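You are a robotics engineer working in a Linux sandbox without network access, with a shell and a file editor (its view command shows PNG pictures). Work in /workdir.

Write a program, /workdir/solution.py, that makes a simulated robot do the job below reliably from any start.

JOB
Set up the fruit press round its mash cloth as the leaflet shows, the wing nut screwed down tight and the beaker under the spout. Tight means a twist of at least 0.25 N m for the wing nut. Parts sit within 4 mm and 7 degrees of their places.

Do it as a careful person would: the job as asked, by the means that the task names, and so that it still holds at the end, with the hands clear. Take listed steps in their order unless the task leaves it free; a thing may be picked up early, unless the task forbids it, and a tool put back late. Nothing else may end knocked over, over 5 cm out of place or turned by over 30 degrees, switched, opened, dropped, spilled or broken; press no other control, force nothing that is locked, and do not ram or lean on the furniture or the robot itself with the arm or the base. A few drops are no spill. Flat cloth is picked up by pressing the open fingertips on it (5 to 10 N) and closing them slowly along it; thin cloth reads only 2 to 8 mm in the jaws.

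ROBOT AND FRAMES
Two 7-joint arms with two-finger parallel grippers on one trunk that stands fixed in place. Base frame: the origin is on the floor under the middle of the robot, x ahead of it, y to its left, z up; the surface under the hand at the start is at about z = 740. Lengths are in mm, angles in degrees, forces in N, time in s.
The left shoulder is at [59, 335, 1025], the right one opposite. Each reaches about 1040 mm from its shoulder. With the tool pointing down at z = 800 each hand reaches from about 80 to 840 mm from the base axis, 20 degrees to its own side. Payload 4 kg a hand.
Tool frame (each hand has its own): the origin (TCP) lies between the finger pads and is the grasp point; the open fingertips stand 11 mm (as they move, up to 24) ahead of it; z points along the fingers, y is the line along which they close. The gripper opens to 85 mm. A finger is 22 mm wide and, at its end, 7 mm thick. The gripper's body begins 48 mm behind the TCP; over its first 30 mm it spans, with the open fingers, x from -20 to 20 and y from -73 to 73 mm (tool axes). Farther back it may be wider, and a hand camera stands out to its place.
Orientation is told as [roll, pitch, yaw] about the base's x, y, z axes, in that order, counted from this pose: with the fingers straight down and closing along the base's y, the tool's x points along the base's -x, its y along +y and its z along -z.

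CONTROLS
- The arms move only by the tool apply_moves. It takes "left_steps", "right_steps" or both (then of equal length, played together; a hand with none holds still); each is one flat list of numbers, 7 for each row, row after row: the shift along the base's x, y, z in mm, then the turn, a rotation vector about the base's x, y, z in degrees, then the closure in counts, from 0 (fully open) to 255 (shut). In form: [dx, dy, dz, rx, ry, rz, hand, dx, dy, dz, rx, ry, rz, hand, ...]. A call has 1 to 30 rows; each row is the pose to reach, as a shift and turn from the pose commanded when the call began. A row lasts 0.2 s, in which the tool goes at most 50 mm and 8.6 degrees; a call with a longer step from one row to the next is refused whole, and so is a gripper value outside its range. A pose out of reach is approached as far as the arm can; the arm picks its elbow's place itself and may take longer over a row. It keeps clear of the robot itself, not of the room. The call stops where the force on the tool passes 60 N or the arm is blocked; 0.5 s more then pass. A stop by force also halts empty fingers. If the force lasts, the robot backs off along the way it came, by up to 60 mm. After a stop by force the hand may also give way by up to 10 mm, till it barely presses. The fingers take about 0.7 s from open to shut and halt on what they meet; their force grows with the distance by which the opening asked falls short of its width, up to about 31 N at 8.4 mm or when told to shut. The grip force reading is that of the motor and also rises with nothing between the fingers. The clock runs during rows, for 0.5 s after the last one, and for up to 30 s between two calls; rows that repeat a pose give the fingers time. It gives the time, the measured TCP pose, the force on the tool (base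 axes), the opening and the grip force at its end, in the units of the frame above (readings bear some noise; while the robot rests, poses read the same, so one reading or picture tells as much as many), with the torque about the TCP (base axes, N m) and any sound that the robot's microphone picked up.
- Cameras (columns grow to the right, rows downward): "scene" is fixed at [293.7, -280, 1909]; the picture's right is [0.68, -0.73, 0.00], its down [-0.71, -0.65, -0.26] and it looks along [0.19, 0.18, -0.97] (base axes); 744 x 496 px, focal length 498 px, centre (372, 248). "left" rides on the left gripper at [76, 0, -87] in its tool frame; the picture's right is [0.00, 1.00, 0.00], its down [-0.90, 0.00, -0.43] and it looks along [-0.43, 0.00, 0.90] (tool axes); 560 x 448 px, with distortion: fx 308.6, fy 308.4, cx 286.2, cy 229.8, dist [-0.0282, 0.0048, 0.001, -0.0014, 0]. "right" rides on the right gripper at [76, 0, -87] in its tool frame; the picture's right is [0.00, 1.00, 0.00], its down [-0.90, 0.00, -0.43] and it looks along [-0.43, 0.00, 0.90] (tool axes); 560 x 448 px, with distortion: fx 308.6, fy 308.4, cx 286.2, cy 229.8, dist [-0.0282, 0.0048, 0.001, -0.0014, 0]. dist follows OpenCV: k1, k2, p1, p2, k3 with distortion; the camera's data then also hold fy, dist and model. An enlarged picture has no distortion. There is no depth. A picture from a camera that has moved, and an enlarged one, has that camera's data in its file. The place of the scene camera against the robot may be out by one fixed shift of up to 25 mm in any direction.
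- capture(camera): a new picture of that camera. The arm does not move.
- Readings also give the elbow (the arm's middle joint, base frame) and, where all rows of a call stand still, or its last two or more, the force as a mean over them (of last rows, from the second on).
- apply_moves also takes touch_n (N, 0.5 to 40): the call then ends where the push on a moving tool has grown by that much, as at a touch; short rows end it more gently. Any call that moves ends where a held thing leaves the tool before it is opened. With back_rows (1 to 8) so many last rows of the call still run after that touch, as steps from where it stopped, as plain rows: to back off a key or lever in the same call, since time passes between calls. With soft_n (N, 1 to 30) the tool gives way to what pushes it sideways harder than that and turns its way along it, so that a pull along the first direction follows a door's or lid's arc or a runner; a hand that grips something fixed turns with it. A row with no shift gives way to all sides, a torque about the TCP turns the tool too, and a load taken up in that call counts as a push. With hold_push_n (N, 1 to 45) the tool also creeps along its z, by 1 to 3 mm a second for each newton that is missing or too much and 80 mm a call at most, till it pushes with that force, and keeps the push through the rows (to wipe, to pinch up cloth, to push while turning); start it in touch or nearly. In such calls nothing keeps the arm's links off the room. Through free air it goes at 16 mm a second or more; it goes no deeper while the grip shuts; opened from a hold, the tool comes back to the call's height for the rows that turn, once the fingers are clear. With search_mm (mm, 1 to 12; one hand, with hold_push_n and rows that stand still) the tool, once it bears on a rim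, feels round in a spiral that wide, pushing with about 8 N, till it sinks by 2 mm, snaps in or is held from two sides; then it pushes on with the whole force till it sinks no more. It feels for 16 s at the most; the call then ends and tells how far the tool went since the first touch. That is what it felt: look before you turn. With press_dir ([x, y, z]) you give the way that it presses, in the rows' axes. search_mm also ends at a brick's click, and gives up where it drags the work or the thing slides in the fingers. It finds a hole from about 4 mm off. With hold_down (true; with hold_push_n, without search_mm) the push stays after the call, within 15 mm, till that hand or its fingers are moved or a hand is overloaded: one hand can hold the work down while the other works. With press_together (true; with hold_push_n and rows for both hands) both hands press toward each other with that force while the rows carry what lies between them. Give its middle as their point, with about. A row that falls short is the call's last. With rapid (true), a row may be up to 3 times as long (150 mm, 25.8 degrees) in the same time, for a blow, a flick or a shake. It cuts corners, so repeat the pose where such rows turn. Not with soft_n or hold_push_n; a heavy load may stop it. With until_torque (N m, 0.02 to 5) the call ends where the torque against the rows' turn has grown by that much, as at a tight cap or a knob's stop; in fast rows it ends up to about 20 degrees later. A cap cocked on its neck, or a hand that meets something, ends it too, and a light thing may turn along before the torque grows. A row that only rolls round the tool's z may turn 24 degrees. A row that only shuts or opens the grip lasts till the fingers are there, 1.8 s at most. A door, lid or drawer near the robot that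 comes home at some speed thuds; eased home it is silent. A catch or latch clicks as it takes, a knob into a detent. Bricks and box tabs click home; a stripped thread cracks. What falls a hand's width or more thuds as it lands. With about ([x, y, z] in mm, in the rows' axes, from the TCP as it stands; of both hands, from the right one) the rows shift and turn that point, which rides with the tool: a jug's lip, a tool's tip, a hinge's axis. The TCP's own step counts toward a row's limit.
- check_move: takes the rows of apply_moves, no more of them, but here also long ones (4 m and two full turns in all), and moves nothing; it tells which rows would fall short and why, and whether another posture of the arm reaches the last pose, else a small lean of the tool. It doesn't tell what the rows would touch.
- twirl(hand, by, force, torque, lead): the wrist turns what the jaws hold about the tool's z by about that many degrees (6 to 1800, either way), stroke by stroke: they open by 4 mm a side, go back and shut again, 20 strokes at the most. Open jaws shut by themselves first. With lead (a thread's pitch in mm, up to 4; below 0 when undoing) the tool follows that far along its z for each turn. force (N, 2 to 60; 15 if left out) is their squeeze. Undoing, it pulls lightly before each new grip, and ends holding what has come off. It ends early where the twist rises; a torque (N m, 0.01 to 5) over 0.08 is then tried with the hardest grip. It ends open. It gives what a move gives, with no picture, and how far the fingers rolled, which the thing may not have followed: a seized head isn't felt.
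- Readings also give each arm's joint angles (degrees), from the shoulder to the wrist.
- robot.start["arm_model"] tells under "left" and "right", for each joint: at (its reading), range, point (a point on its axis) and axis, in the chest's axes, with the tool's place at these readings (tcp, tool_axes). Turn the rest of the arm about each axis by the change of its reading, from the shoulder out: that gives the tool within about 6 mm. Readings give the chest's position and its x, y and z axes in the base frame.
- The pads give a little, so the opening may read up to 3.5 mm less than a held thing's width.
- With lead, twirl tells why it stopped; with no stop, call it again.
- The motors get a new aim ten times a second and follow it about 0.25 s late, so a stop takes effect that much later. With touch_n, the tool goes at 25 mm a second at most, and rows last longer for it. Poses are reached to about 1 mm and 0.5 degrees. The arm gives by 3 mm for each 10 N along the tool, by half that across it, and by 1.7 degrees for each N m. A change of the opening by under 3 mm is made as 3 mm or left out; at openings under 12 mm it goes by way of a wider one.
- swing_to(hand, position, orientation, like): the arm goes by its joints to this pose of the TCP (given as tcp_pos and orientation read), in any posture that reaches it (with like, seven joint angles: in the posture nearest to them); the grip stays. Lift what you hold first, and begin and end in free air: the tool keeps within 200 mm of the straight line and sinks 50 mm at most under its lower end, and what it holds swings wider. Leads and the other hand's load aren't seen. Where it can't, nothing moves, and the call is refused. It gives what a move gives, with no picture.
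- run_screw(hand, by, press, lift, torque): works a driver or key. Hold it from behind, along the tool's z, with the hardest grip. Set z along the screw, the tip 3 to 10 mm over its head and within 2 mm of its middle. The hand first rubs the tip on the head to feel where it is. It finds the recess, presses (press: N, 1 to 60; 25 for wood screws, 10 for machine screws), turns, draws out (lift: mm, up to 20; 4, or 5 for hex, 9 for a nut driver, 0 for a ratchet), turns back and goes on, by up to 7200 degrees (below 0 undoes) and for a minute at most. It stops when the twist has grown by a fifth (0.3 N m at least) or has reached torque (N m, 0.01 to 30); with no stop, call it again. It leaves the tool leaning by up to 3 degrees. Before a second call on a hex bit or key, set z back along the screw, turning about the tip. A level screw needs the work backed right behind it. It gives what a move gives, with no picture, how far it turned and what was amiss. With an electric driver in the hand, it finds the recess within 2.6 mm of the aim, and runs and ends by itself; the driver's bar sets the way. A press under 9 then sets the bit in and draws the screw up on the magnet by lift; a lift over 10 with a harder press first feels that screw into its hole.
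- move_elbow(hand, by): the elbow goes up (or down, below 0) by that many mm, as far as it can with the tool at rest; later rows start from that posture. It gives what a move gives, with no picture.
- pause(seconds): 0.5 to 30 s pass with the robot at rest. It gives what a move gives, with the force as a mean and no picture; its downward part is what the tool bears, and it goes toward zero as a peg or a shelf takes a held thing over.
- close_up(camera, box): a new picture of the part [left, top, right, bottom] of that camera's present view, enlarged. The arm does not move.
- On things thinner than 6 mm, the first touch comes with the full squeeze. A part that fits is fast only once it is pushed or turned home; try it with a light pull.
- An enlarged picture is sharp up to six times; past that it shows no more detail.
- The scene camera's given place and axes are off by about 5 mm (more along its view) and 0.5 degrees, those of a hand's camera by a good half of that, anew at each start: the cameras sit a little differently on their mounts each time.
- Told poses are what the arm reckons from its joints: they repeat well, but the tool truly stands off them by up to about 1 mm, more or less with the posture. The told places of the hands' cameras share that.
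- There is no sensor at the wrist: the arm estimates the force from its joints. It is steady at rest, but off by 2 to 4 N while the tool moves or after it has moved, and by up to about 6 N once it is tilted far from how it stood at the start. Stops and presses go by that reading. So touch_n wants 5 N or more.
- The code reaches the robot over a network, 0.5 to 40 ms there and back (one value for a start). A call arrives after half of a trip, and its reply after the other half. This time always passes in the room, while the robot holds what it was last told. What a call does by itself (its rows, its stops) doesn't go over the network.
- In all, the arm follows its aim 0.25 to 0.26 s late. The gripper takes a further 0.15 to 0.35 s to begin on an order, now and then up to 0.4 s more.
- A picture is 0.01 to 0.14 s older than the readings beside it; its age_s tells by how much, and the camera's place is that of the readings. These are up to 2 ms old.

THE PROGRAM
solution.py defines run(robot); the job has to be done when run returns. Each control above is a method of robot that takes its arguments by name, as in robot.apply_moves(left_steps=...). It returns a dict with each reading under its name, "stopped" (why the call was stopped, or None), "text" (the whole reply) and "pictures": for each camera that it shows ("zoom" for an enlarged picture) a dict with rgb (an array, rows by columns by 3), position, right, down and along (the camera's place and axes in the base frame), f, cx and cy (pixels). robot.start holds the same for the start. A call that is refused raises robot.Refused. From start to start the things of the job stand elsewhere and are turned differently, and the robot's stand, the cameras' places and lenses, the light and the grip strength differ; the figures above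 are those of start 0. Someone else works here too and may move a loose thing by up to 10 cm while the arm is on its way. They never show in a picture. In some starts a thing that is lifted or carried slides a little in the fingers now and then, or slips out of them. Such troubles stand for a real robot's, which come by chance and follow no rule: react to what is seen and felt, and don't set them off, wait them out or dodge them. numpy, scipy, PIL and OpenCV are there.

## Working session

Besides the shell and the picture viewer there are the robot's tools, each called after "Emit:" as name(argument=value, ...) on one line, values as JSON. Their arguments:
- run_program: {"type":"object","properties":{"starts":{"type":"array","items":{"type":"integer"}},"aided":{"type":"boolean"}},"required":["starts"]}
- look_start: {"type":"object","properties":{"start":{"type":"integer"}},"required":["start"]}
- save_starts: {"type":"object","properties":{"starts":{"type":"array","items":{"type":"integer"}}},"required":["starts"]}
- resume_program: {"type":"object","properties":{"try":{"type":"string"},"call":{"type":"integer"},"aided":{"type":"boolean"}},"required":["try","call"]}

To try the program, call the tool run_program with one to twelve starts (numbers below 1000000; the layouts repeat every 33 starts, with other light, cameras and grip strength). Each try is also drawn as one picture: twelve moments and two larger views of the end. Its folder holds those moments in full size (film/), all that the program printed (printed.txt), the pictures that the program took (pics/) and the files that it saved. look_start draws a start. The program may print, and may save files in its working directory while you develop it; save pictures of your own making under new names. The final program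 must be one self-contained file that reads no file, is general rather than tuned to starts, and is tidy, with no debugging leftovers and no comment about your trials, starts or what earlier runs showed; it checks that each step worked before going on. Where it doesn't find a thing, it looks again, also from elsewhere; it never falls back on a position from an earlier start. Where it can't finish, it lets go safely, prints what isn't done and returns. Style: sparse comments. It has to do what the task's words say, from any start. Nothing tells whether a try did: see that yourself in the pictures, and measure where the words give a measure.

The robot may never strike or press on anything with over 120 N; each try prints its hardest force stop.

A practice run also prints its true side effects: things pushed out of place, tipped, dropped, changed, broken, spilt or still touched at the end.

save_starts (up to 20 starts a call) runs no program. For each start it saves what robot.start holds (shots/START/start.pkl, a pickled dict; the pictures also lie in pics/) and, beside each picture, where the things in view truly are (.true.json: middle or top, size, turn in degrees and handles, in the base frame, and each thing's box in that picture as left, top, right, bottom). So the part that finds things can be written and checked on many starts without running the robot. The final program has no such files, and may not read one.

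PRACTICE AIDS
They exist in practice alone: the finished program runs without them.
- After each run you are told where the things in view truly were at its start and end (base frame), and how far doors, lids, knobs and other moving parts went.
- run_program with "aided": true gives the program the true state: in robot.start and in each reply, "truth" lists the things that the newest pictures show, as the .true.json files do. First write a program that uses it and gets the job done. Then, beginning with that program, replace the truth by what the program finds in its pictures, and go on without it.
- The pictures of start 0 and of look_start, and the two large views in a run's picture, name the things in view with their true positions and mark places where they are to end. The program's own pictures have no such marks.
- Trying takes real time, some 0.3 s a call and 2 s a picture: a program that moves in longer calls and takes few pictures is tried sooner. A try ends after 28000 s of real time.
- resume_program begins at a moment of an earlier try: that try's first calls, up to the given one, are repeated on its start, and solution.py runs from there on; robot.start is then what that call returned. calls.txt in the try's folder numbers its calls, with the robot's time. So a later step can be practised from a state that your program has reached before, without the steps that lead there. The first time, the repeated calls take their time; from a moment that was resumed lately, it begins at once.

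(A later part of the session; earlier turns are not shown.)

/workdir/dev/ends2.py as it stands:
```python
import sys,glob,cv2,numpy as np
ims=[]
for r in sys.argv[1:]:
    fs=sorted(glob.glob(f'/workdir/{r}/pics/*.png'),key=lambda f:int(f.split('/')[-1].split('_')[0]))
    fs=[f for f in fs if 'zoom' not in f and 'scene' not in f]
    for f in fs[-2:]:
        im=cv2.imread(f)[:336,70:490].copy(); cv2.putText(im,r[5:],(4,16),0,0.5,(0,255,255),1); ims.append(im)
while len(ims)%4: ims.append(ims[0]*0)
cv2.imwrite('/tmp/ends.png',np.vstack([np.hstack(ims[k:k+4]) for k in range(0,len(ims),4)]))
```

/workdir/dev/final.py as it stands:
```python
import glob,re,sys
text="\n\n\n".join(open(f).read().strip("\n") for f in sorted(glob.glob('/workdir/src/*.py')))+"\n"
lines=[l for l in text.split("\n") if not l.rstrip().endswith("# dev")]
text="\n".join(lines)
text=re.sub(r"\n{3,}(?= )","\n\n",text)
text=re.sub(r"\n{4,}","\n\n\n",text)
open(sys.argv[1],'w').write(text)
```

```bash
cd /workdir && cat runs/057_start27/notes.txt | cut -c1-200 | tail -40; cat src/80_job.py
```

```text
[78]   hold [-0.86 -0.11  2.88 -0.11 -0.33 -0.18] e0.46/0.71/0.81 gap 48.4 f [-0.8 -0.7 -0.3]
[80]   hold [-0.86 -0.12  2.88 -0.11 -0.34 -0.18] e0.82/0.82/0.82 gap 48.4 f [-0.5 -0.8  0.1]
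[80]   line up [-0.    0.22  0.22 -0.04  0.04  0.1 ] lag [ 0.06 -0.46 -0.06 -0.12 -0.18 -0.1 ]
[80] MARK lower
[81]   lowered: left 0.0 force [-0.5 -0.7  2.7] lag [ 0.16  0.12  1.02 -0.09 -0.22 -0.2 ]
[82]   let go: gap 61.6 force [-0.5 -0.8 -0.2] way [-15.72  26.71  49.02]
[83] MARK step
[83] === beaker right cost 1.5 width 50 lean 8 clock 184.7
[85]     go right [-0.3, 60.7, -65.9, 87.0, 49.1, 69.0, 78.4] 197.0
[86] elbow 104 [24.0, 42.6, -13.7, 88.1, 2.5, 53.7, 114.2] [ 0.31 -0.18 -0.07 -0.09  0.05  0.21] 199.5
[87] confirm beaker [-0.22  1.05 -0.12  0.01  0.01  0.14] e0.81 c0.82 n1.00
[90]   gripped None gap 48.4 of 50 force [-0.6 -1.2 -1.4] off [ 0.13 -0.11  0.1  -0.    0.13  0.07]
[91]   grasp [ 0.06 -0.24 -0.02 -0.08  0.23  0.  ] e0.83
[94]   hold [ 0.07 -0.25 -0.01 -0.09  0.24  0.  ] e0.85/0.85/0.85 gap 48.4 f [ 1.1  1.4 -3.9]
[94] Traceback (most recent call last):
  File "solution.py", line 2789, in run
    try: fn(r)
         ~~^^^
  File "solution.py", line 2815, in exp
    job.work(); job.finish()
    ~~~~~~~~^^
  File "solution.py", line 2696, in work
    if not self.advance():
           ~~~~~~~~~~~~^^
  File "solution.py", line 2682, in advance
    self.serve(self.next_places())
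    ~~~~~~~~~~^^^^^^^^^^^^^^^^^^^^
  File "solution.py", line 2597, in serve
    self.carry_out(move)
    ~~~~~~~~~~~~~~^^^^^^
  File "solution.py", line 2354, in carry_out
    return self.put(arm, move.spot)
           ~~~~~~~~^^^^^^^^^^^^^^^^
  File "solution.py", line 2806, in put
    rows=arm.paced(route,32); arm.play(rows[:self.dice.integers(1,max(2,len(rows)*2//3))])
  File "solution.py", line 1739, in paced
    for a, b in zip(courses, courses[1:]):
                             ~~~~~~~^^^^
TypeError: 'NoneType' object is not subscriptable

# ---------------------------------------------------------------- the job

MOST_TRIES = 45
MOST_IN_A_ROW = 6
MOST_SECONDS = 8000


class Job(Fitter):
    def __init__(self, robot):
        super().__init__(robot)
        self.tight = False

    def open_places(self, step):
        return [place for place in step if not any(thing.place is place for thing in self.things)]

    def choose(self, places):
        """The next move toward these places, such that the step's other place is also served well."""
        kind = places[0].kind
        parts = [thing for thing in self.of_kind(kind) if not thing.place]
        if not parts:
            raise Setback(f"no {places[0].name} is in sight")
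        for thing in sorted(filter(self.on_press, parts), key=lambda thing: thing.middle[2])[-1:]:
            parts, places = [thing], [self.nearest_place(thing, places)]
        sides = {side: 0.2 * arm.parked for side, arm in self.arms.items()}
        for thing in parts:
            move = thing.toppled and kind is not STAPLE and self.stand_up(thing, sides)
            if move:
                return move
        spots = {place: place.spots(self.base) for place in places}
        moves = {(thing, place): choose_way(thing, spots[place], self.things, sides)
                 for thing in parts for place in places}
        costs = {pair: move.cost if move else 9.0 for pair, move in moves.items()}
        pairs = min((list(zip(chosen, order)) for chosen in itertools.permutations(parts, min(len(parts), len(places)))
                     for order in itertools.permutations(places)), key=lambda pairs: sum(costs[pair] for pair in pairs))
        thing, place = min(pairs, key=costs.get)
        move = self.better_way(thing, spots[place], sides, moves[thing, place])
        if move is None:
            self.push_out(thing)
            raise Setback(f"the {place.name} could not be taken to its place from where it lay")
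        return move

    def stand_up(self, thing, sides):
        """The next move toward setting a toppled part upright, or None."""
        handy = joined(self.stands(thing))
        stands = self.slants(thing) if thing.kind in FLAT else joined(self.stands(thing, 16))
        return (choose_way(thing, handy + stands, self.things, sides)
                or choose_detour(thing, self.table_spots(thing, thing.pose, 5), stands, self.things, sides)
                or choose_detour(thing, self.beds(thing), stands, self.things, sides))

    def bring_out(self, thing, sides):
        """A move that takes a part, lying as it does, to some open place where it may be easier to grip; or None."""
        spots = self.table_spots(thing, thing.pose, 4)
        moves = (choose_move(thing, spots[k], self.things, sides) for k in self.rng.permutation(len(spots)))
        return next(filter(None, moves), None)

    def make_room(self, thing, spots, sides, bound):
        """The move of a placed part on to these spots, if this one can then have its place more easily."""
        for placed in self.of_kind(thing.kind):
            if placed.place:
                others = [other for other in self.things if other is not placed]
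                second = choose_way(thing, placed.place.spots(self.base), others, sides, bound)
                return second and choose_way(placed, spots, self.things, sides, bound + 1 - second.cost)
        return None

    def better_way(self, thing, spots, sides, move):
        """The move itself, or, if it is a hard one or there is none, the first of an easier way."""
        bound = move.cost - 1.5 if move else np.inf
        if bound < 2:
            return move
        if thing.kind is STAPLE and not thing.toppled:
            move = self.make_room(thing, spots, sides, bound) or move
        if thing.kind is not STAPLE or not any(alike(STAPLE, slot, thing.pose) for slot in self.slots()):
            move = choose_detour(thing, self.stands(thing), spots, self.things, sides, bound) or move
        if move is None and thing.kind is STAPLE:
            move = choose_detour(thing, self.beds(thing), spots, self.things, sides)
        if move is None and thing.toppled:
            move = self.stand_up(thing, sides) or self.bring_out(thing, sides)
        return move

    def nearest_place(self, thing, places):
        return min(places, key=lambda place: sum(misfit(place, inverse(self.base.pose) @ thing.pose)))

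    def serve(self, places):
        """Moves one part and sees how it sits."""
        move = self.choose(places)
        arm, thing, place = self.arms[move.side], move.thing, move.spot.place
        note(f"=== {place.name if place else 'detour ' + thing.kind.name} {arm.name} cost {move.cost:.1f} width {move.grip.width} lean {180 - tilt(move.source @ move.grip.pose):.0f} clock {self.rig.readings['clock']}")  # dev
        self.carry_out(move)
        if place:
            views = self.pictures(arm, thing)
            self.check_assembly(views)
            if not self.inspect(views, thing, place):
                raise Setback(f"the {place.name} does not seem to sit right")
            thing.place = place
        elif thing.aslant:
            self.things.remove(thing)
            self.focus = arm, thing.middle
            self.look_again(arm, thing.middle, [], False)

    def press_views(self, arm):
        locks = [(self.base.pose @ place.pose)[:3, 3] for step in STEPS for place in step if place.kind is STAPLE]
        views = self.base_views([arm], locks) or self.base_views([self.arms[-arm.side]], locks)
        self.check_assembly(views)
        return views

    def review_press(self, arm):
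        """Looks at the press from several sides and settles which of the latest parts are in their places."""
        views = self.press_views(arm)
        begun = [step for step in STEPS if len(self.open_places(step)) < len(step)]
        for thing in self.things:
            if begun and thing.place in begun[-1] and not self.inspect(views, thing, thing.place):
                thing.place = None
        for thing in self.things:
            places = [place for place in self.next_places() if place.kind is thing.kind]
            if places and not thing.place and self.on_press(thing):
                place = self.nearest_place(thing, places)
                thing.place = place if self.inspect(views, thing, place) else None
        return views

    def skew(self, pose):
        return wrap(heading(pose) - heading(self.base.pose), 180)

    def square_staple(self, staple):
        """Turns a staple that has worked round in its holes back, without lifting it."""
        place = staple.place
        move = choose_way(staple, place.spots(self.base), self.things, dict.fromkeys(self.arms, 0))
        if move:
            arm = self.arms[move.side]
            self.grasp(move)
            held = arm.pose @ arm.hold
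            note(f"SQUARE {arm.name} by {-self.skew(held):.1f} width {move.grip.width}")  # dev
            arm.glide(nudge(held, [0, 0, 0, 0, 0, -self.skew(held)]) @ arm.aim, 2)
            staple.pose, staple.place = arm.pose @ arm.hold, place
            self.let_go(arm, move.spot.slack)

    def square_staples(self, views):
        staples = [staple for staple in self.of_kind(STAPLE) if staple.place]
        for staple in staples:
            settle(views, staple, screens_of(self.things, staple), LEVEL, 2.5)
        note("  staples", np.array([self.skew(staple.pose) for staple in staples]))  # dev
        for staple in staples:
            if abs(self.skew(staple.pose)) > 4:
                self.square_staple(staple)

    def next_places(self):
        return next(filter(None, map(self.open_places, STEPS)), [])

    def recover(self, thoroughly):
        """Empties the hands and brings the map up to date."""
        for arm in self.arms.values():
            if not arm.parked:
                self.back_off(arm)
            if arm.load:
                self.set_down(arm)
        arm, near = self.focus
        views = self.review_press(arm)
        self.look_again(arm, near, [view for view in views if not view.enlarged], thoroughly)
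        if not thoroughly:
            self.square_staples(views)

    def advance(self):
        """Does the next thing that is due; tells whether there was any."""
        nuts = [thing for thing in self.of_kind(NUT) if thing.place]
        mark("step")  # dev
        if nuts and not self.tight:
            self.tight = self.screw_down(nuts[0])
            if not self.tight:
                if nuts[0].pose[2, 3] > TABLE + NUT_SEAT + 9.5:
                    nuts[0].place = None
                    self.serve(self.next_places())
                raise Setback("the wing nut has not come down tight")
        elif self.next_places():
            self.serve(self.next_places())
        else:
            self.square_staples(self.press_views(self.focus[0]))
            return False
        return True

    def work(self):
        self.focus = self.rig.arms[0], self.base.pose[:3, 3]
        in_a_row = 0
        for _ in range(MOST_TRIES):
            try:
                if in_a_row:
                    mark("recover")  # dev
                    self.recover(in_a_row > 1)
                if not self.advance():
                    return
                in_a_row = 0
            except Setback as setback:
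                print(f"Setback: {setback}")
                note(f"SETBACK {setback}")  # dev
                in_a_row += 1
                if in_a_row == MOST_IN_A_ROW or self.rig.readings["clock"] > MOST_SECONDS:
                    return

    def finish(self):
        """Lets go of anything still held, takes the hands away and tells what is not done."""
        for arm in self.arms.values():
            try:
                if not arm.parked:
                    self.back_off(arm)
                if arm.load:
                    self.set_down(arm)
                self.park(arm)
            except Setback as setback:
                print(f"Setback: {setback}")
        undone = [place.name for step in STEPS for place in self.open_places(step)]
        undone += [] if self.tight else ["tightening the wing nut"]
        print("Not done: " + ", ".join(undone) if undone else "The fruit press is set up.")


def run(robot):
    job = Job(robot)
    try:
        job.survey()
        job.work()
    except Setback as setback:
        print(f"Setback: {setback}")
    finally:
        job.finish()
```

```bash
cd /workdir && cp -r src keep/src_057 && python dev/final.py solution.py && cp solution.py keep/final3.py && python dev/lint.py solution.py; awk 'length>120' solution.py; wc solution.py; grep -n "dev\b\|note(\|sketch(\|mark(\|open(" solution.py | head; head -40 solution.py
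```

```text
unused def run 2669
  2677  16418 133948 solution.py
"""Sets up the fruit press: basket, staples, boards, blocks, plate, wing nut and beaker."""
import contextlib
import copy
import functools
import itertools
import re

import cv2
import numpy as np
from numpy.linalg import inv as inverse
from scipy.ndimage import map_coordinates
from scipy.sparse.csgraph import dijkstra
from scipy.spatial import ConvexHull, cKDTree
from scipy.spatial.transform import Rotation

TABLE = 740.0
FAR = 72.0
FINE = 128  # lengths and tones that fill large arrays are kept as whole multiples of 1 / FINE
UP = np.array([0.0, 0.0, 1.0])
DOWNWARD = np.diag([-1.0, 1.0, -1.0])


# ---------------------------------------------------------------- poses (4 x 4, mm and degrees)

def unit(v):
    v = np.asarray(v, float)
    return v / np.maximum(np.linalg.norm(v, axis=-1, keepdims=True), 1e-12)


def shift(x=0.0, y=0.0, z=0.0):
    T = np.eye(4)
    T[:3, 3] = x, y, z
    return T


def turn(x=0.0, y=0.0, z=0.0):
    T = np.eye(4)
    T[:3, :3] = Rotation.from_rotvec([x, y, z], degrees=True).as_matrix()
    return T
```

Emit:
run_program(starts=[144,145,146,147,148,149])

```text
start 144: the program ran to its end; ended at 946 s after 487 calls; force stops 0; side effects: none; picture: runs/058_start144/film.png
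truly, at the start (base frame, mm): press base middle [566.0, -26.0, 863.0], turned -85.0 degrees; basket half middle [753.0, 201.0, 786.0], turned -82.0 degrees; locking staple middle [616.0, -216.0, 767.0], turned -61.0 degrees; basket half middle [677.0, 432.0, 786.0], turned -165.0 degrees; locking staple middle [647.0, -272.0, 767.0], turned -61.0 degrees; half board middle [414.0, 219.0, 753.0], turned -178.0 degrees; half board middle [526.0, 218.0, 753.0], turned -5.0 degrees; notched block middle [370.0, -110.0, 750.0], turned 73.0 degrees; notched block middle [400.0, -294.0, 750.0], turned 36.0 degrees; notched block middle [681.0, -431.0, 750.0], turned -4.0 degrees; notched block middle [419.0, -359.0, 750.0], turned 180.0 degrees; pressure plate middle [550.0, -503.0, 750.0], turned -90.0 degrees; juice beaker middle [580.0, -417.0, 766.0], turned -87.0 degrees; wing nut middle [520.0, -279.0, 755.0], turned -66.0 degrees; staple block middle [631.0, -244.0, 755.0], turned -61.0 degrees
truly, at the end (base frame, mm): press base middle [566.0, -26.0, 863.0], turned -85.0 degrees; basket half middle [597.0, -56.0, 864.0], turned -84.0 degrees; locking staple middle [519.0, -30.0, 899.0], turned -85.0 degrees; basket half middle [591.0, 9.0, 864.0], turned 95.0 degrees; locking staple middle [669.0, -15.0, 899.0], turned -86.0 degrees; half board middle [591.0, 5.0, 901.0], turned 96.0 degrees; half board middle [597.0, -51.0, 901.0], turned -84.0 degrees; notched block middle [618.0, -21.0, 918.0], turned -85.0 degrees; notched block middle [596.0, -47.0, 932.0], turned -174.0 degrees; notched block middle [570.0, -25.0, 918.0], turned 96.0 degrees; notched block middle [592.0, 1.0, 932.0], turned 6.0 degrees; pressure plate middle [595.0, -24.0, 952.0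], turned 55.0 degrees; juice beaker middle [469.0, -35.0, 780.0], turned -177.0 degrees; wing nut middle [594.0, -23.0, 977.0], turned 143.0 degrees
Setback: the notched block did not come up
The fruit press is set up.

start 145: the program ran to its end; ended at 759 s after 418 calls; force stops 0; side effects: none; picture: runs/058_start145/film.png
truly, at the start (base frame, mm): press base middle [628.0, -22.0, 863.0], turned -93.0 degrees; basket half middle [481.0, 229.0, 786.0], turned -92.0 degrees; locking staple middle [692.0, -186.0, 767.0], turned -92.0 degrees; basket half middle [684.0, 345.0, 786.0], turned 180.0 degrees; locking staple middle [689.0, -250.0, 767.0], turned -92.0 degrees; half board middle [500.0, 339.0, 753.0], turned 53.0 degrees; half board middle [349.0, 409.0, 753.0], turned -163.0 degrees; notched block middle [436.0, -1.0, 750.0], turned -77.0 degrees; notched block middle [421.0, -381.0, 750.0], turned -10.0 degrees; notched block middle [597.0, -273.0, 750.0], turned 121.0 degrees; notched block middle [743.0, -279.0, 750.0], turned 95.0 degrees; pressure plate middle [463.0, -227.0, 750.0], turned -121.0 degrees; juice beaker middle [520.0, -344.0, 766.0], turned -149.0 degrees; wing nut middle [556.0, -503.0, 755.0], turned -176.0 degrees; staple block middle [690.0, -218.0, 755.0], turned -92.0 degrees
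truly, at the end (base frame, mm): press base middle [628.0, -22.0, 863.0], turned -93.0 degrees; basket half middle [654.0, -56.0, 864.0], turned -93.0 degrees; locking staple middle [732.0, -26.0, 899.0], turned -93.0 degrees; basket half middle [657.0, 9.0, 864.0], turned 87.0 degrees; locking staple middle [580.0, -19.0, 899.0], turned -92.0 degrees; half board middle [657.0, 5.0, 901.0], turned 87.0 degrees; half board middle [654.0, -51.0, 901.0], turned -93.0 degrees; notched block middle [631.0, -22.0, 918.0], turned 87.0 degrees; notched block middle [654.0, -47.0, 932.0], turned 177.0 degrees; notched block middle [680.0, -24.0, 918.0], turned 87.0 degrees; notched block middle [657.0, 1.0, 932.0], turned -3.0 degrees; pressure plate middle [655.0, -23.0, 952.0], turned 140.0 degrees; juice beaker middle [530.0, -16.0, 780.0], turned 94.0 degrees; wing nut middle [655.0, -23.0, 977.0], turned 147.0 degrees
The fruit press is set up.

start 146: the program ran to its end; ended at 767 s after 421 calls; force stops 0; side effects: none; picture: runs/058_start146/film.png
truly, at the start (base frame, mm): press base middle [603.0, 80.0, 863.0], turned -90.0 degrees; basket half middle [697.0, 277.0, 786.0], turned 84.0 degrees; locking staple middle [637.0, -148.0, 767.0], turned -91.0 degrees; basket half middle [658.0, 469.0, 786.0], turned 152.0 degrees; locking staple middle [635.0, -212.0, 767.0], turned -91.0 degrees; half board middle [496.0, 310.0, 753.0], turned 8.0 degrees; half board middle [466.0, 448.0, 753.0], turned -116.0 degrees; notched block middle [447.0, -124.0, 750.0], turned 98.0 degrees; notched block middle [711.0, -174.0, 750.0], turned -48.0 degrees; notched block middle [558.0, -172.0, 750.0], turned 30.0 degrees; notched block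 middle [630.0, -76.0, 750.0], turned 20.0 degrees; pressure plate middle [449.0, -284.0, 750.0], turned -111.0 degrees; juice beaker middle [662.0, -331.0, 766.0], turned 45.0 degrees; wing nut middle [487.0, -370.0, 755.0], turned -7.0 degrees; staple block middle [636.0, -180.0, 755.0], turned -91.0 degrees
truly, at the end (base frame, mm): press base middle [603.0, 80.0, 863.0], turned -90.0 degrees; basket half middle [630.0, 112.0, 864.0], turned 90.0 degrees; locking staple middle [705.0, 80.0, 899.0], turned -88.0 degrees; basket half middle [630.0, 47.0, 864.0], turned -90.0 degrees; locking staple middle [554.0, 80.0, 899.0], turned -89.0 degrees; half board middle [630.0, 52.0, 901.0], turned -90.0 degrees; half board middle [630.0, 108.0, 901.0], turned 90.0 degrees; notched block middle [606.0, 79.0, 918.0], turned 90.0 degrees; notched block middle [630.0, 56.0, 932.0], turned 0.0 degrees; notched block middle [630.0, 104.0, 932.0], turned 0.0 degrees; notched block middle [655.0, 80.0, 918.0], turned -90.0 degrees; pressure plate middle [630.0, 81.0, 951.0], turned -42.0 degrees; juice beaker middle [502.0, 81.0, 780.0], turned -97.0 degrees; wing nut middle [630.0, 80.0, 976.0], turned -14.0 degrees
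The fruit press is set up.

start 147: the program ran to its end; ended at 958 s after 485 calls; force stops 0; side effects: none; picture: runs/058_start147/film.png
truly, at the start (base frame, mm): press base middle [630.0, 71.0, 863.0], turned -96.0 degrees; basket half middle [545.0, 252.0, 786.0], turned -93.0 degrees; locking staple middle [637.0, -181.0, 767.0], turned -104.0 degrees; basket half middle [637.0, 372.0, 786.0], turned 82.0 degrees; locking staple middle [621.0, -243.0, 767.0], turned -104.0 degrees; half board middle [399.0, 95.0, 753.0], turned 55.0 degrees; half board middle [487.0, 394.0, 753.0], turned -173.0 degrees; notched block middle [485.0, -109.0, 750.0], turned -1.0 degrees; notched block middle [558.0, -188.0, 750.0], turned -74.0 degrees; notched block middle [571.0, -367.0, 750.0], turned -60.0 degrees; notched block middle [697.0, -338.0, 750.0], turned 162.0 degrees; pressure plate middle [405.0, -410.0, 750.0], turned -65.0 degrees; juice beaker middle [447.0, -223.0, 766.0], turned -19.0 degrees; wing nut middle [717.0, -152.0, 755.0], turned 80.0 degrees; staple block middle [629.0, -212.0, 755.0], turned -104.0 degrees
truly, at the end (base frame, mm): press base middle [630.0, 71.0, 863.0], turned -96.0 degrees; basket half middle [654.0, 35.0, 864.0], turned -96.0 degrees; locking staple middle [732.0, 59.0, 899.0], turned -96.0 degrees; basket half middle [662.0, 100.0, 864.0], turned 83.0 degrees; locking staple middle [581.0, 77.0, 899.0], turned -96.0 degrees; half board middle [654.0, 41.0, 901.0], turned -96.0 degrees; half board middle [660.0, 96.0, 901.0], turned 84.0 degrees; notched block middle [659.0, 93.0, 932.0], turned 174.0 degrees; notched block middle [632.0, 71.0, 918.0], turned 84.0 degrees; notched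 block middle [680.0, 67.0, 918.0], turned 84.0 degrees; notched block middle [655.0, 45.0, 932.0], turned 175.0 degrees; pressure plate middle [657.0, 69.0, 952.0], turned -112.0 degrees; juice beaker middle [531.0, 82.0, 780.0], turned 137.0 degrees; wing nut middle [657.0, 68.0, 977.0], turned -21.0 degrees
Setback: the arm was stopped: stopped in row 5 (right hand): the held thing left the tool; the commanded pose is now the measured one
Setback: the notched block did not come up
The fruit press is set up.

start 148: the program ran to its end; ended at 817 s after 450 calls; force stops 0; side effects: none; picture: runs/058_start148/film.png
truly, at the start (base frame, mm): press base middle [627.0, -107.0, 863.0], turned -82.0 degrees; basket half middle [735.0, 136.0, 786.0], turned 163.0 degrees; locking staple middle [583.0, -342.0, 767.0], turned -90.0 degrees; basket half middle [699.0, 338.0, 786.0], turned -105.0 degrees; locking staple middle [582.0, -406.0, 767.0], turned -90.0 degrees; half board middle [434.0, 183.0, 753.0], turned -177.0 degrees; half board middle [513.0, 317.0, 753.0], turned -93.0 degrees; notched block middle [410.0, -427.0, 750.0], turned 46.0 degrees; notched block middle [422.0, -128.0, 750.0], turned -120.0 degrees; notched block middle [499.0, -435.0, 750.0], turned -85.0 degrees; notched block middle [398.0, -313.0, 750.0], turned 42.0 degrees; pressure plate middle [682.0, -579.0, 750.0], turned -52.0 degrees; juice beaker middle [722.0, -424.0, 766.0], turned -11.0 degrees; wing nut middle [566.0, -538.0, 755.0], turned 37.0 degrees; staple block middle [583.0, -374.0, 755.0], turned -90.0 degrees
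truly, at the end (base frame, mm): press base middle [627.0, -107.0, 863.0], turned -82.0 degrees; basket half middle [650.0, -71.0, 864.0], turned 98.0 degrees; locking staple middle [580.0, -115.0, 899.0], turned -83.0 degrees; basket half middle [659.0, -136.0, 864.0], turned -82.0 degrees; locking staple middle [730.0, -93.0, 899.0], turned -83.0 degrees; half board middle [650.0, -76.0, 901.0], turned 98.0 degrees; half board middle [659.0, -131.0, 901.0], turned -82.0 degrees; notched block middle [658.0, -128.0, 932.0], turned -171.0 degrees; notched block middle [679.0, -101.0, 918.0], turned -81.0 degrees; notched block middle [631.0, -108.0, 918.0], turned -81.0 degrees; notched block middle [651.0, -80.0, 932.0], turned -171.0 degrees; pressure plate middle [655.0, -104.0, 952.0], turned 55.0 degrees; juice beaker middle [530.0, -120.0, 780.0], turned -113.0 degrees; wing nut middle [655.0, -103.0, 977.0], turned 164.0 degrees; staple block middle [583.0, -374.0, 755.0], turned -90.0 degrees
The fruit press is set up.

start 149: the program ran to its end; ended at 749 s after 422 calls; force stops 0; side effects: none; picture: runs/058_start149/film.png
truly, at the start (base frame, mm): press base middle [635.0, 33.0, 863.0], turned -93.0 degrees; basket half middle [736.0, 219.0, 786.0], turned -99.0 degrees; locking staple middle [719.0, -167.0, 767.0], turned -80.0 degrees; basket half middle [680.0, 399.0, 786.0], turned -118.0 degrees; locking staple middle [730.0, -230.0, 767.0], turned -80.0 degrees; half board middle [559.0, 238.0, 753.0], turned 134.0 degrees; half board middle [508.0, 381.0, 753.0], turned -79.0 degrees; notched block middle [498.0, -358.0, 750.0], turned 65.0 degrees; notched block middle [793.0, -153.0, 750.0], turned -107.0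 degrees; notched block middle [862.0, 73.0, 750.0], turned 147.0 degrees; notched block middle [671.0, -391.0, 750.0], turned 19.0 degrees; pressure plate middle [613.0, -235.0, 750.0], turned -89.0 degrees; juice beaker middle [486.0, -207.0, 766.0], turned 32.0 degrees; wing nut middle [783.0, -397.0, 755.0], turned -88.0 degrees
truly, at the end (base frame, mm): press base middle [635.0, 33.0, 863.0], turned -93.0 degrees; basket half middle [662.0, -1.0, 864.0], turned -92.0 degrees; locking staple middle [739.0, 29.0, 899.0], turned -93.0 degrees; basket half middle [664.0, 64.0, 864.0], turned 88.0 degrees; locking staple middle [587.0, 36.0, 899.0], turned -93.0 degrees; half board middle [664.0, 60.0, 901.0], turned 87.0 degrees; half board middle [662.0, 4.0, 901.0], turned -93.0 degrees; notched block middle [687.0, 31.0, 918.0], turned 87.0 degrees; notched block middle [662.0, 8.0, 932.0], turned 177.0 degrees; notched block middle [664.0, 55.0, 932.0], turned 177.0 degrees; notched block middle [639.0, 33.0, 918.0], turned 88.0 degrees; pressure plate middle [663.0, 32.0, 952.0], turned 172.0 degrees; juice beaker middle [538.0, 37.0, 780.0], turned 81.0 degrees; wing nut middle [663.0, 32.0, 977.0], turned -36.0 degrees
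The fruit press is set up.
```

```bash
cd /workdir && python dev/ends2.py runs/058_start*
```

```text
(no output)
```

View /tmp/ends.png

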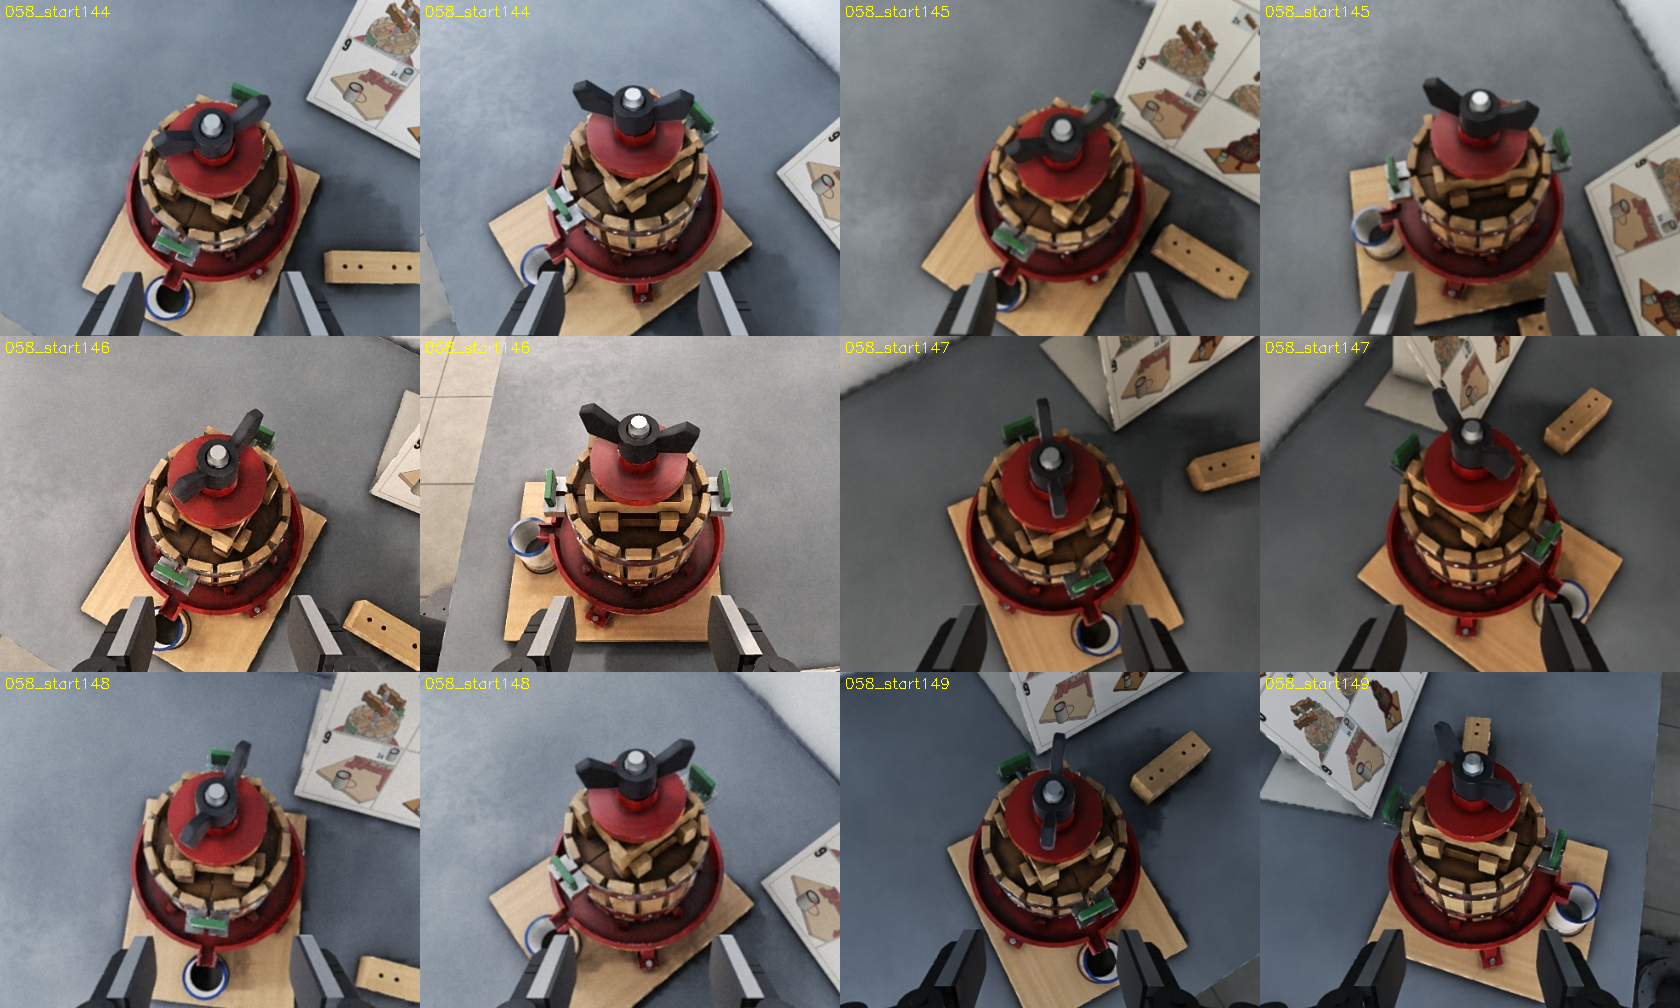

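Emit:
run_program(starts=[150,151,152,153,154,155])

```text
start 150: the program ran to its end; ended at 1070 s after 546 calls; force stops 0; side effects: none; picture: runs/059_start150/film.png
truly, at the start (base frame, mm): press base middle [603.0, -20.0, 863.0], turned -90.0 degrees; basket half middle [752.0, 164.0, 786.0], turned 75.0 degrees; locking staple middle [707.0, -183.0, 767.0], turned -85.0 degrees; basket half middle [568.0, 361.0, 786.0], turned -157.0 degrees; locking staple middle [713.0, -247.0, 767.0], turned -85.0 degrees; half board middle [517.0, 175.0, 753.0], turned 156.0 degrees; half board middle [459.0, 313.0, 753.0], turned -3.0 degrees; notched block middle [473.0, -201.0, 750.0], turned 114.0 degrees; notched block middle [646.0, -353.0, 750.0], turned -57.0 degrees; notched block middle [418.0, -97.0, 750.0], turned -115.0 degrees; notched block middle [791.0, -226.0, 750.0], turned -170.0 degrees; pressure plate middle [608.0, -190.0, 750.0], turned 179.0 degrees; juice beaker middle [751.0, -333.0, 766.0], turned 142.0 degrees; wing nut middle [512.0, -495.0, 755.0], turned 148.0 degrees; staple block middle [710.0, -215.0, 755.0], turned -85.0 degrees
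truly, at the end (base frame, mm): press base middle [602.0, -20.0, 863.0], turned -90.0 degrees; basket half middle [631.0, 13.0, 864.0], turned 90.0 degrees; locking staple middle [707.0, -20.0, 899.0], turned -90.0 degrees; basket half middle [630.0, -52.0, 864.0], turned -90.0 degrees; locking staple middle [554.0, -20.0, 899.0], turned -90.0 degrees; half board middle [631.0, 8.0, 901.0], turned 90.0 degrees; half board middle [630.0, -48.0, 901.0], turned -90.0 degrees; notched block middle [630.0, -45.0, 932.0], turned -1.0 degrees; notched block middle [606.0, -20.0, 918.0], turned -91.0 degrees; notched block middle [630.0, 4.0, 932.0], turned 180.0 degrees; notched block middle [654.0, -20.0, 918.0], turned -90.0 degrees; pressure plate middle [630.0, -20.0, 952.0], turned -149.0 degrees; juice beaker middle [504.0, -20.0, 780.0], turned 29.0 degrees; wing nut middle [630.0, -20.0, 977.0], turned 144.0 degrees
Setback: the arm was stopped: stopped in row 6 (left hand): the held thing left the tool; the commanded pose is now the measured one
Setback: the fingers did not get hold of the notched block
Setback: the notched block did not come up
The fruit press is set up.

start 151: the program ran to its end; ended at 932 s after 485 calls; force stops 0; side effects: none; picture: runs/059_start151/film.png
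truly, at the start (base frame, mm): press base middle [536.0, 29.0, 863.0], turned -88.0 degrees; basket half middle [705.0, 269.0, 786.0], turned -91.0 degrees; locking staple middle [597.0, -191.0, 767.0], turned -118.0 degrees; basket half middle [776.0, 434.0, 786.0], turned -153.0 degrees; locking staple middle [567.0, -248.0, 767.0], turned -118.0 degrees; half board middle [479.0, 238.0, 753.0], turned 16.0 degrees; half board middle [506.0, 486.0, 753.0], turned 34.0 degrees; notched block middle [476.0, -154.0, 750.0], turned 9.0 degrees; notched block middle [388.0, -163.0, 750.0], turned 75.0 degrees; notched block middle [538.0, -358.0, 750.0], turned -138.0 degrees; notched block middle [736.0, -120.0, 750.0], turned -102.0 degrees; pressure plate middle [377.0, -274.0, 750.0], turned 178.0 degrees; juice beaker middle [673.0, -171.0, 766.0], turned 76.0 degrees; wing nut middle [416.0, -372.0, 755.0], turned 131.0 degrees; staple block middle [582.0, -219.0, 755.0], turned -118.0 degrees
truly, at the end (base frame, mm): press base middle [536.0, 29.0, 863.0], turned -88.0 degrees; basket half middle [562.0, 62.0, 864.0], turned 92.0 degrees; locking staple middle [640.0, 32.0, 899.0], turned -85.0 degrees; basket half middle [566.0, -4.0, 864.0], turned -88.0 degrees; locking staple middle [489.0, 26.0, 899.0], turned 94.0 degrees; half board middle [565.0, 1.0, 901.0], turned -89.0 degrees; half board middle [563.0, 58.0, 901.0], turned 92.0 degrees; notched block middle [565.0, 6.0, 932.0], turned -178.0 degrees; notched block middle [539.0, 29.0, 918.0], turned 92.0 degrees; notched block middle [587.0, 30.0, 918.0], turned 92.0 degrees; notched block middle [563.0, 54.0, 932.0], turned -178.0 degrees; pressure plate middle [564.0, 30.0, 952.0], turned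 -93.0 degrees; juice beaker middle [438.0, 26.0, 780.0], turned -48.0 degrees; wing nut middle [564.0, 30.0, 977.0], turned -29.0 degrees
Setback: the arm was stopped: stopped in row 7 (left hand): the held thing left the tool; the commanded pose is now the measured one
The fruit press is set up.

start 152: the program ran to its end; ended at 1173 s after 595 calls; force stops 0; side effects: none; picture: runs/059_start152/film.png
truly, at the start (base frame, mm): press base middle [553.0, 30.0, 863.0], turned -90.0 degrees; basket half middle [693.0, 241.0, 786.0], turned -90.0 degrees; locking staple middle [643.0, -195.0, 767.0], turned -89.0 degrees; basket half middle [637.0, 379.0, 786.0], turned -149.0 degrees; locking staple middle [644.0, -259.0, 767.0], turned -89.0 degrees; half board middle [493.0, 261.0, 753.0], turned 94.0 degrees; half board middle [437.0, 371.0, 753.0], turned -16.0 degrees; notched block middle [541.0, -224.0, 750.0], turned 172.0 degrees; notched block middle [389.0, -317.0, 750.0], turned 43.0 degrees; notched block middle [726.0, -154.0, 750.0], turned -52.0 degrees; notched block middle [421.0, -139.0, 750.0], turned -167.0 degrees; pressure plate middle [525.0, -461.0, 750.0], turned 31.0 degrees; juice beaker middle [568.0, -150.0, 766.0], turned -139.0 degrees; wing nut middle [419.0, -203.0, 755.0], turned 161.0 degrees; staple block middle [643.0, -227.0, 755.0], turned -89.0 degrees
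truly, at the end (base frame, mm): press base middle [552.0, 30.0, 863.0], turned -90.0 degrees; basket half middle [580.0, -4.0, 864.0], turned -89.0 degrees; locking staple middle [655.0, 31.0, 899.0], turned -93.0 degrees; basket half middle [580.0, 62.0, 864.0], turned 90.0 degrees; locking staple middle [503.0, 29.0, 899.0], turned -94.0 degrees; half board middle [579.0, 58.0, 901.0], turned 90.0 degrees; half board middle [579.0, 2.0, 901.0], turned -90.0 degrees; notched block middle [555.0, 29.0, 918.0], turned -90.0 degrees; notched block middle [579.0, 6.0, 932.0], turned -179.0 degrees; notched block middle [579.0, 54.0, 932.0], turned -179.0 degrees; notched block middle [603.0, 30.0, 918.0], turned 90.0 degrees; pressure plate middle [580.0, 30.0, 952.0], turned -25.0 degrees; juice beaker middle [452.0, 27.0, 780.0], turned 0.0 degrees; wing nut middle [580.0, 30.0, 977.0], turned 117.0 degrees
Setback: the arm was stopped: stopped in row 11 (right hand): the held thing left the tool; the commanded pose is now the measured one
Setback: the arm was stopped: stopped in row 11 (left hand): the held thing left the tool; the commanded pose is now the measured one
Setback: the arm was stopped: stopped in row 10 (right hand): the held thing left the tool; the commanded pose is now the measured one
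The fruit press is set up.

start 153: the program ran to its end; ended at 996 s after 519 calls; force stops 0; side effects: none; picture: runs/059_start153/film.png
truly, at the start (base frame, mm): press base middle [589.0, 62.0, 863.0], turned -89.0 degrees; basket half middle [752.0, 252.0, 786.0], turned -97.0 degrees; locking staple middle [562.0, -144.0, 767.0], turned -86.0 degrees; basket half middle [798.0, 394.0, 786.0], turned -142.0 degrees; locking staple middle [566.0, -208.0, 767.0], turned -86.0 degrees; half board middle [446.0, 297.0, 753.0], turned -147.0 degrees; half board middle [633.0, 552.0, 753.0], turned 10.0 degrees; notched block middle [382.0, 153.0, 750.0], turned 42.0 degrees; notched block middle [607.0, -271.0, 750.0], turned 15.0 degrees; notched block middle [467.0, -158.0, 750.0], turned 4.0 degrees; notched block middle [637.0, -162.0, 750.0], turned 64.0 degrees; pressure plate middle [454.0, -360.0, 750.0], turned 115.0 degrees; juice beaker middle [486.0, -246.0, 766.0], turned 164.0 degrees; wing nut middle [566.0, -383.0, 755.0], turned 121.0 degrees; staple block middle [564.0, -176.0, 755.0], turned -86.0 degrees
truly, at the end (base frame, mm): press base middle [553.0, 20.0, 863.0], turned -89.0 degrees; basket half middle [580.0, 53.0, 864.0], turned 91.0 degrees; locking staple middle [656.0, 21.0, 899.0], turned -88.0 degrees; basket half middle [581.0, -13.0, 864.0], turned -89.0 degrees; locking staple middle [505.0, 19.0, 899.0], turned -88.0 degrees; half board middle [580.0, 48.0, 901.0], turned 91.0 degrees; half board middle [582.0, -8.0, 901.0], turned -89.0 degrees; notched block middle [605.0, 20.0, 918.0], turned 91.0 degrees; notched block middle [581.0, 44.0, 932.0], turned 1.0 degrees; notched block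 middle [557.0, 20.0, 918.0], turned 91.0 degrees; notched block middle [582.0, -4.0, 932.0], turned 1.0 degrees; pressure plate middle [581.0, 21.0, 952.0], turned -81.0 degrees; juice beaker middle [455.0, 19.0, 780.0], turned 34.0 degrees; wing nut middle [581.0, 20.0, 977.0], turned -33.0 degrees
Setback: the half board did not come up
Setback: the beaker did not come up
The fruit press is set up.

start 154: the program ran to its end; ended at 728 s after 406 calls; force stops 0; side effects: none; picture: runs/059_start154/film.png
truly, at the start (base frame, mm): press base middle [529.0, -64.0, 863.0], turned -90.0 degrees; basket half middle [607.0, 139.0, 786.0], turned -63.0 degrees; locking staple middle [560.0, -309.0, 767.0], turned -105.0 degrees; basket half middle [603.0, 261.0, 786.0], turned -86.0 degrees; locking staple middle [544.0, -371.0, 767.0], turned -105.0 degrees; half board middle [569.0, 390.0, 753.0], turned 72.0 degrees; half board middle [413.0, 190.0, 753.0], turned -24.0 degrees; notched block middle [618.0, -231.0, 750.0], turned 11.0 degrees; notched block middle [453.0, -460.0, 750.0], turned -57.0 degrees; notched block middle [664.0, -346.0, 750.0], turned -34.0 degrees; notched block middle [766.0, -111.0, 750.0], turned -126.0 degrees; pressure plate middle [682.0, -528.0, 750.0], turned 92.0 degrees; juice beaker middle [429.0, -340.0, 766.0], turned 78.0 degrees; wing nut middle [558.0, -494.0, 755.0], turned 87.0 degrees; staple block middle [552.0, -340.0, 755.0], turned -105.0 degrees
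truly, at the end (base frame, mm): press base middle [529.0, -64.0, 863.0], turned -91.0 degrees; basket half middle [557.0, -97.0, 864.0], turned -90.0 degrees; locking staple middle [481.0, -63.0, 899.0], turned -90.0 degrees; basket half middle [558.0, -31.0, 864.0], turned 89.0 degrees; locking staple middle [633.0, -64.0, 899.0], turned -91.0 degrees; half board middle [557.0, -36.0, 901.0], turned 89.0 degrees; half board middle [557.0, -92.0, 901.0], turned -91.0 degrees; notched block middle [581.0, -64.0, 918.0], turned 90.0 degrees; notched block middle [558.0, -89.0, 932.0], turned 179.0 degrees; notched block middle [534.0, -64.0, 918.0], turned 90.0 degrees; notched block middle [557.0, -41.0, 932.0], turned 180.0 degrees; pressure plate middle [557.0, -65.0, 952.0], turned -47.0 degrees; juice beaker middle [431.0, -62.0, 780.0], turned -48.0 degrees; wing nut middle [557.0, -64.0, 977.0], turned 60.0 degrees; staple block middle [552.0, -340.0, 755.0], turned -105.0 degrees
The fruit press is set up.

start 155: the program ran to its end; ended at 1078 s after 562 calls; force stops 0; side effects: none; picture: runs/059_start155/film.png
truly, at the start (base frame, mm): press base middle [642.0, 66.0, 863.0], turned 94.0 degrees; basket half middle [582.0, 255.0, 786.0], turned -90.0 degrees; locking staple middle [625.0, -166.0, 767.0], turned -101.0 degrees; basket half middle [677.0, 384.0, 786.0], turned -115.0 degrees; locking staple middle [613.0, -229.0, 767.0], turned -101.0 degrees; half board middle [388.0, 183.0, 753.0], turned 157.0 degrees; half board middle [472.0, 461.0, 753.0], turned -57.0 degrees; notched block middle [427.0, -445.0, 750.0], turned -141.0 degrees; notched block middle [582.0, -332.0, 750.0], turned -40.0 degrees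; notched block middle [748.0, -147.0, 750.0], turned 65.0 degrees; notched block middle [419.0, -239.0, 750.0], turned -169.0 degrees; pressure plate middle [501.0, -157.0, 750.0], turned 45.0 degrees; juice beaker middle [461.0, -322.0, 766.0], turned -122.0 degrees; wing nut middle [713.0, -288.0, 755.0], turned 63.0 degrees; staple block middle [619.0, -197.0, 755.0], turned -101.0 degrees
truly, at the end (base frame, mm): press base middle [642.0, 66.0, 863.0], turned 94.0 degrees; basket half middle [613.0, 97.0, 864.0], turned 93.0 degrees; locking staple middle [690.0, 69.0, 899.0], turned -87.0 degrees; basket half middle [617.0, 31.0, 864.0], turned -86.0 degrees; locking staple middle [539.0, 60.0, 899.0], turned -86.0 degrees; half board middle [613.0, 93.0, 901.0], turned 94.0 degrees; half board middle [617.0, 37.0, 901.0], turned -86.0 degrees; notched block middle [614.0, 89.0, 932.0], turned 3.0 degrees; notched block middle [617.0, 41.0, 932.0], turned 3.0 degrees; notched block middle [591.0, 63.0, 918.0], turned 93.0 degrees; notched block middle [639.0, 67.0, 918.0], turned 94.0 degrees; pressure plate middle [615.0, 65.0, 952.0], turned 171.0 degrees; juice beaker middle [739.0, 72.0, 780.0], turned -166.0 degrees; wing nut middle [615.0, 65.0, 977.0], turned -30.0 degrees
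Setback: the arm was stopped: stopped in row 15 (left hand): the held thing left the tool; the commanded pose is now the measured one
Setback: the half board did not come up
The fruit press is set up.
```

```bash
cd /workdir && cmp solution.py keep/final3.py && echo same && python dev/ends2.py runs/059_start* && ls runs/059_start153 && for d in runs/058_start* runs/059_start*; do echo "== $d"; cat $d/printed.txt; done; head -5 runs/059_start153/calls.txt | cut -c1-300
```

```text
same
calls.txt
film
film.png
pics
printed.txt
solution.py
== runs/058_start144
Setback: the notched block did not come up
The fruit press is set up.
== runs/058_start145
The fruit press is set up.
== runs/058_start146
The fruit press is set up.
== runs/058_start147
Setback: the arm was stopped: stopped in row 5 (right hand): the held thing left the tool; the commanded pose is now the measured one
Setback: the notched block did not come up
The fruit press is set up.
== runs/058_start148
The fruit press is set up.
== runs/058_start149
The fruit press is set up.
== runs/059_start150
Setback: the arm was stopped: stopped in row 6 (left hand): the held thing left the tool; the commanded pose is now the measured one
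Setback: the fingers did not get hold of the notched block
Setback: the notched block did not come up
The fruit press is set up.
== runs/059_start151
Setback: the arm was stopped: stopped in row 7 (left hand): the held thing left the tool; the commanded pose is now the measured one
The fruit press is set up.
== runs/059_start152
Setback: the arm was stopped: stopped in row 11 (right hand): the held thing left the tool; the commanded pose is now the measured one
Setback: the arm was stopped: stopped in row 11 (left hand): the held thing left the tool; the commanded pose is now the measured one
Setback: the arm was stopped: stopped in row 10 (right hand): the held thing left the tool; the commanded pose is now the measured one
The fruit press is set up.
== runs/059_start153
Setback: the half board did not come up
Setback: the beaker did not come up
The fruit press is set up.
== runs/059_start154
The fruit press is set up.
== runs/059_start155
Setback: the arm was stopped: stopped in row 15 (left hand): the held thing left the tool; the commanded pose is now the measured one
Setback: the half board did not come up
The fruit press is set up.
1 5.0 s apply_moves
2 11.1 s apply_moves
3 11.1 s capture
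4 13.7 s apply_moves
5 15.6 s move_elbow
```

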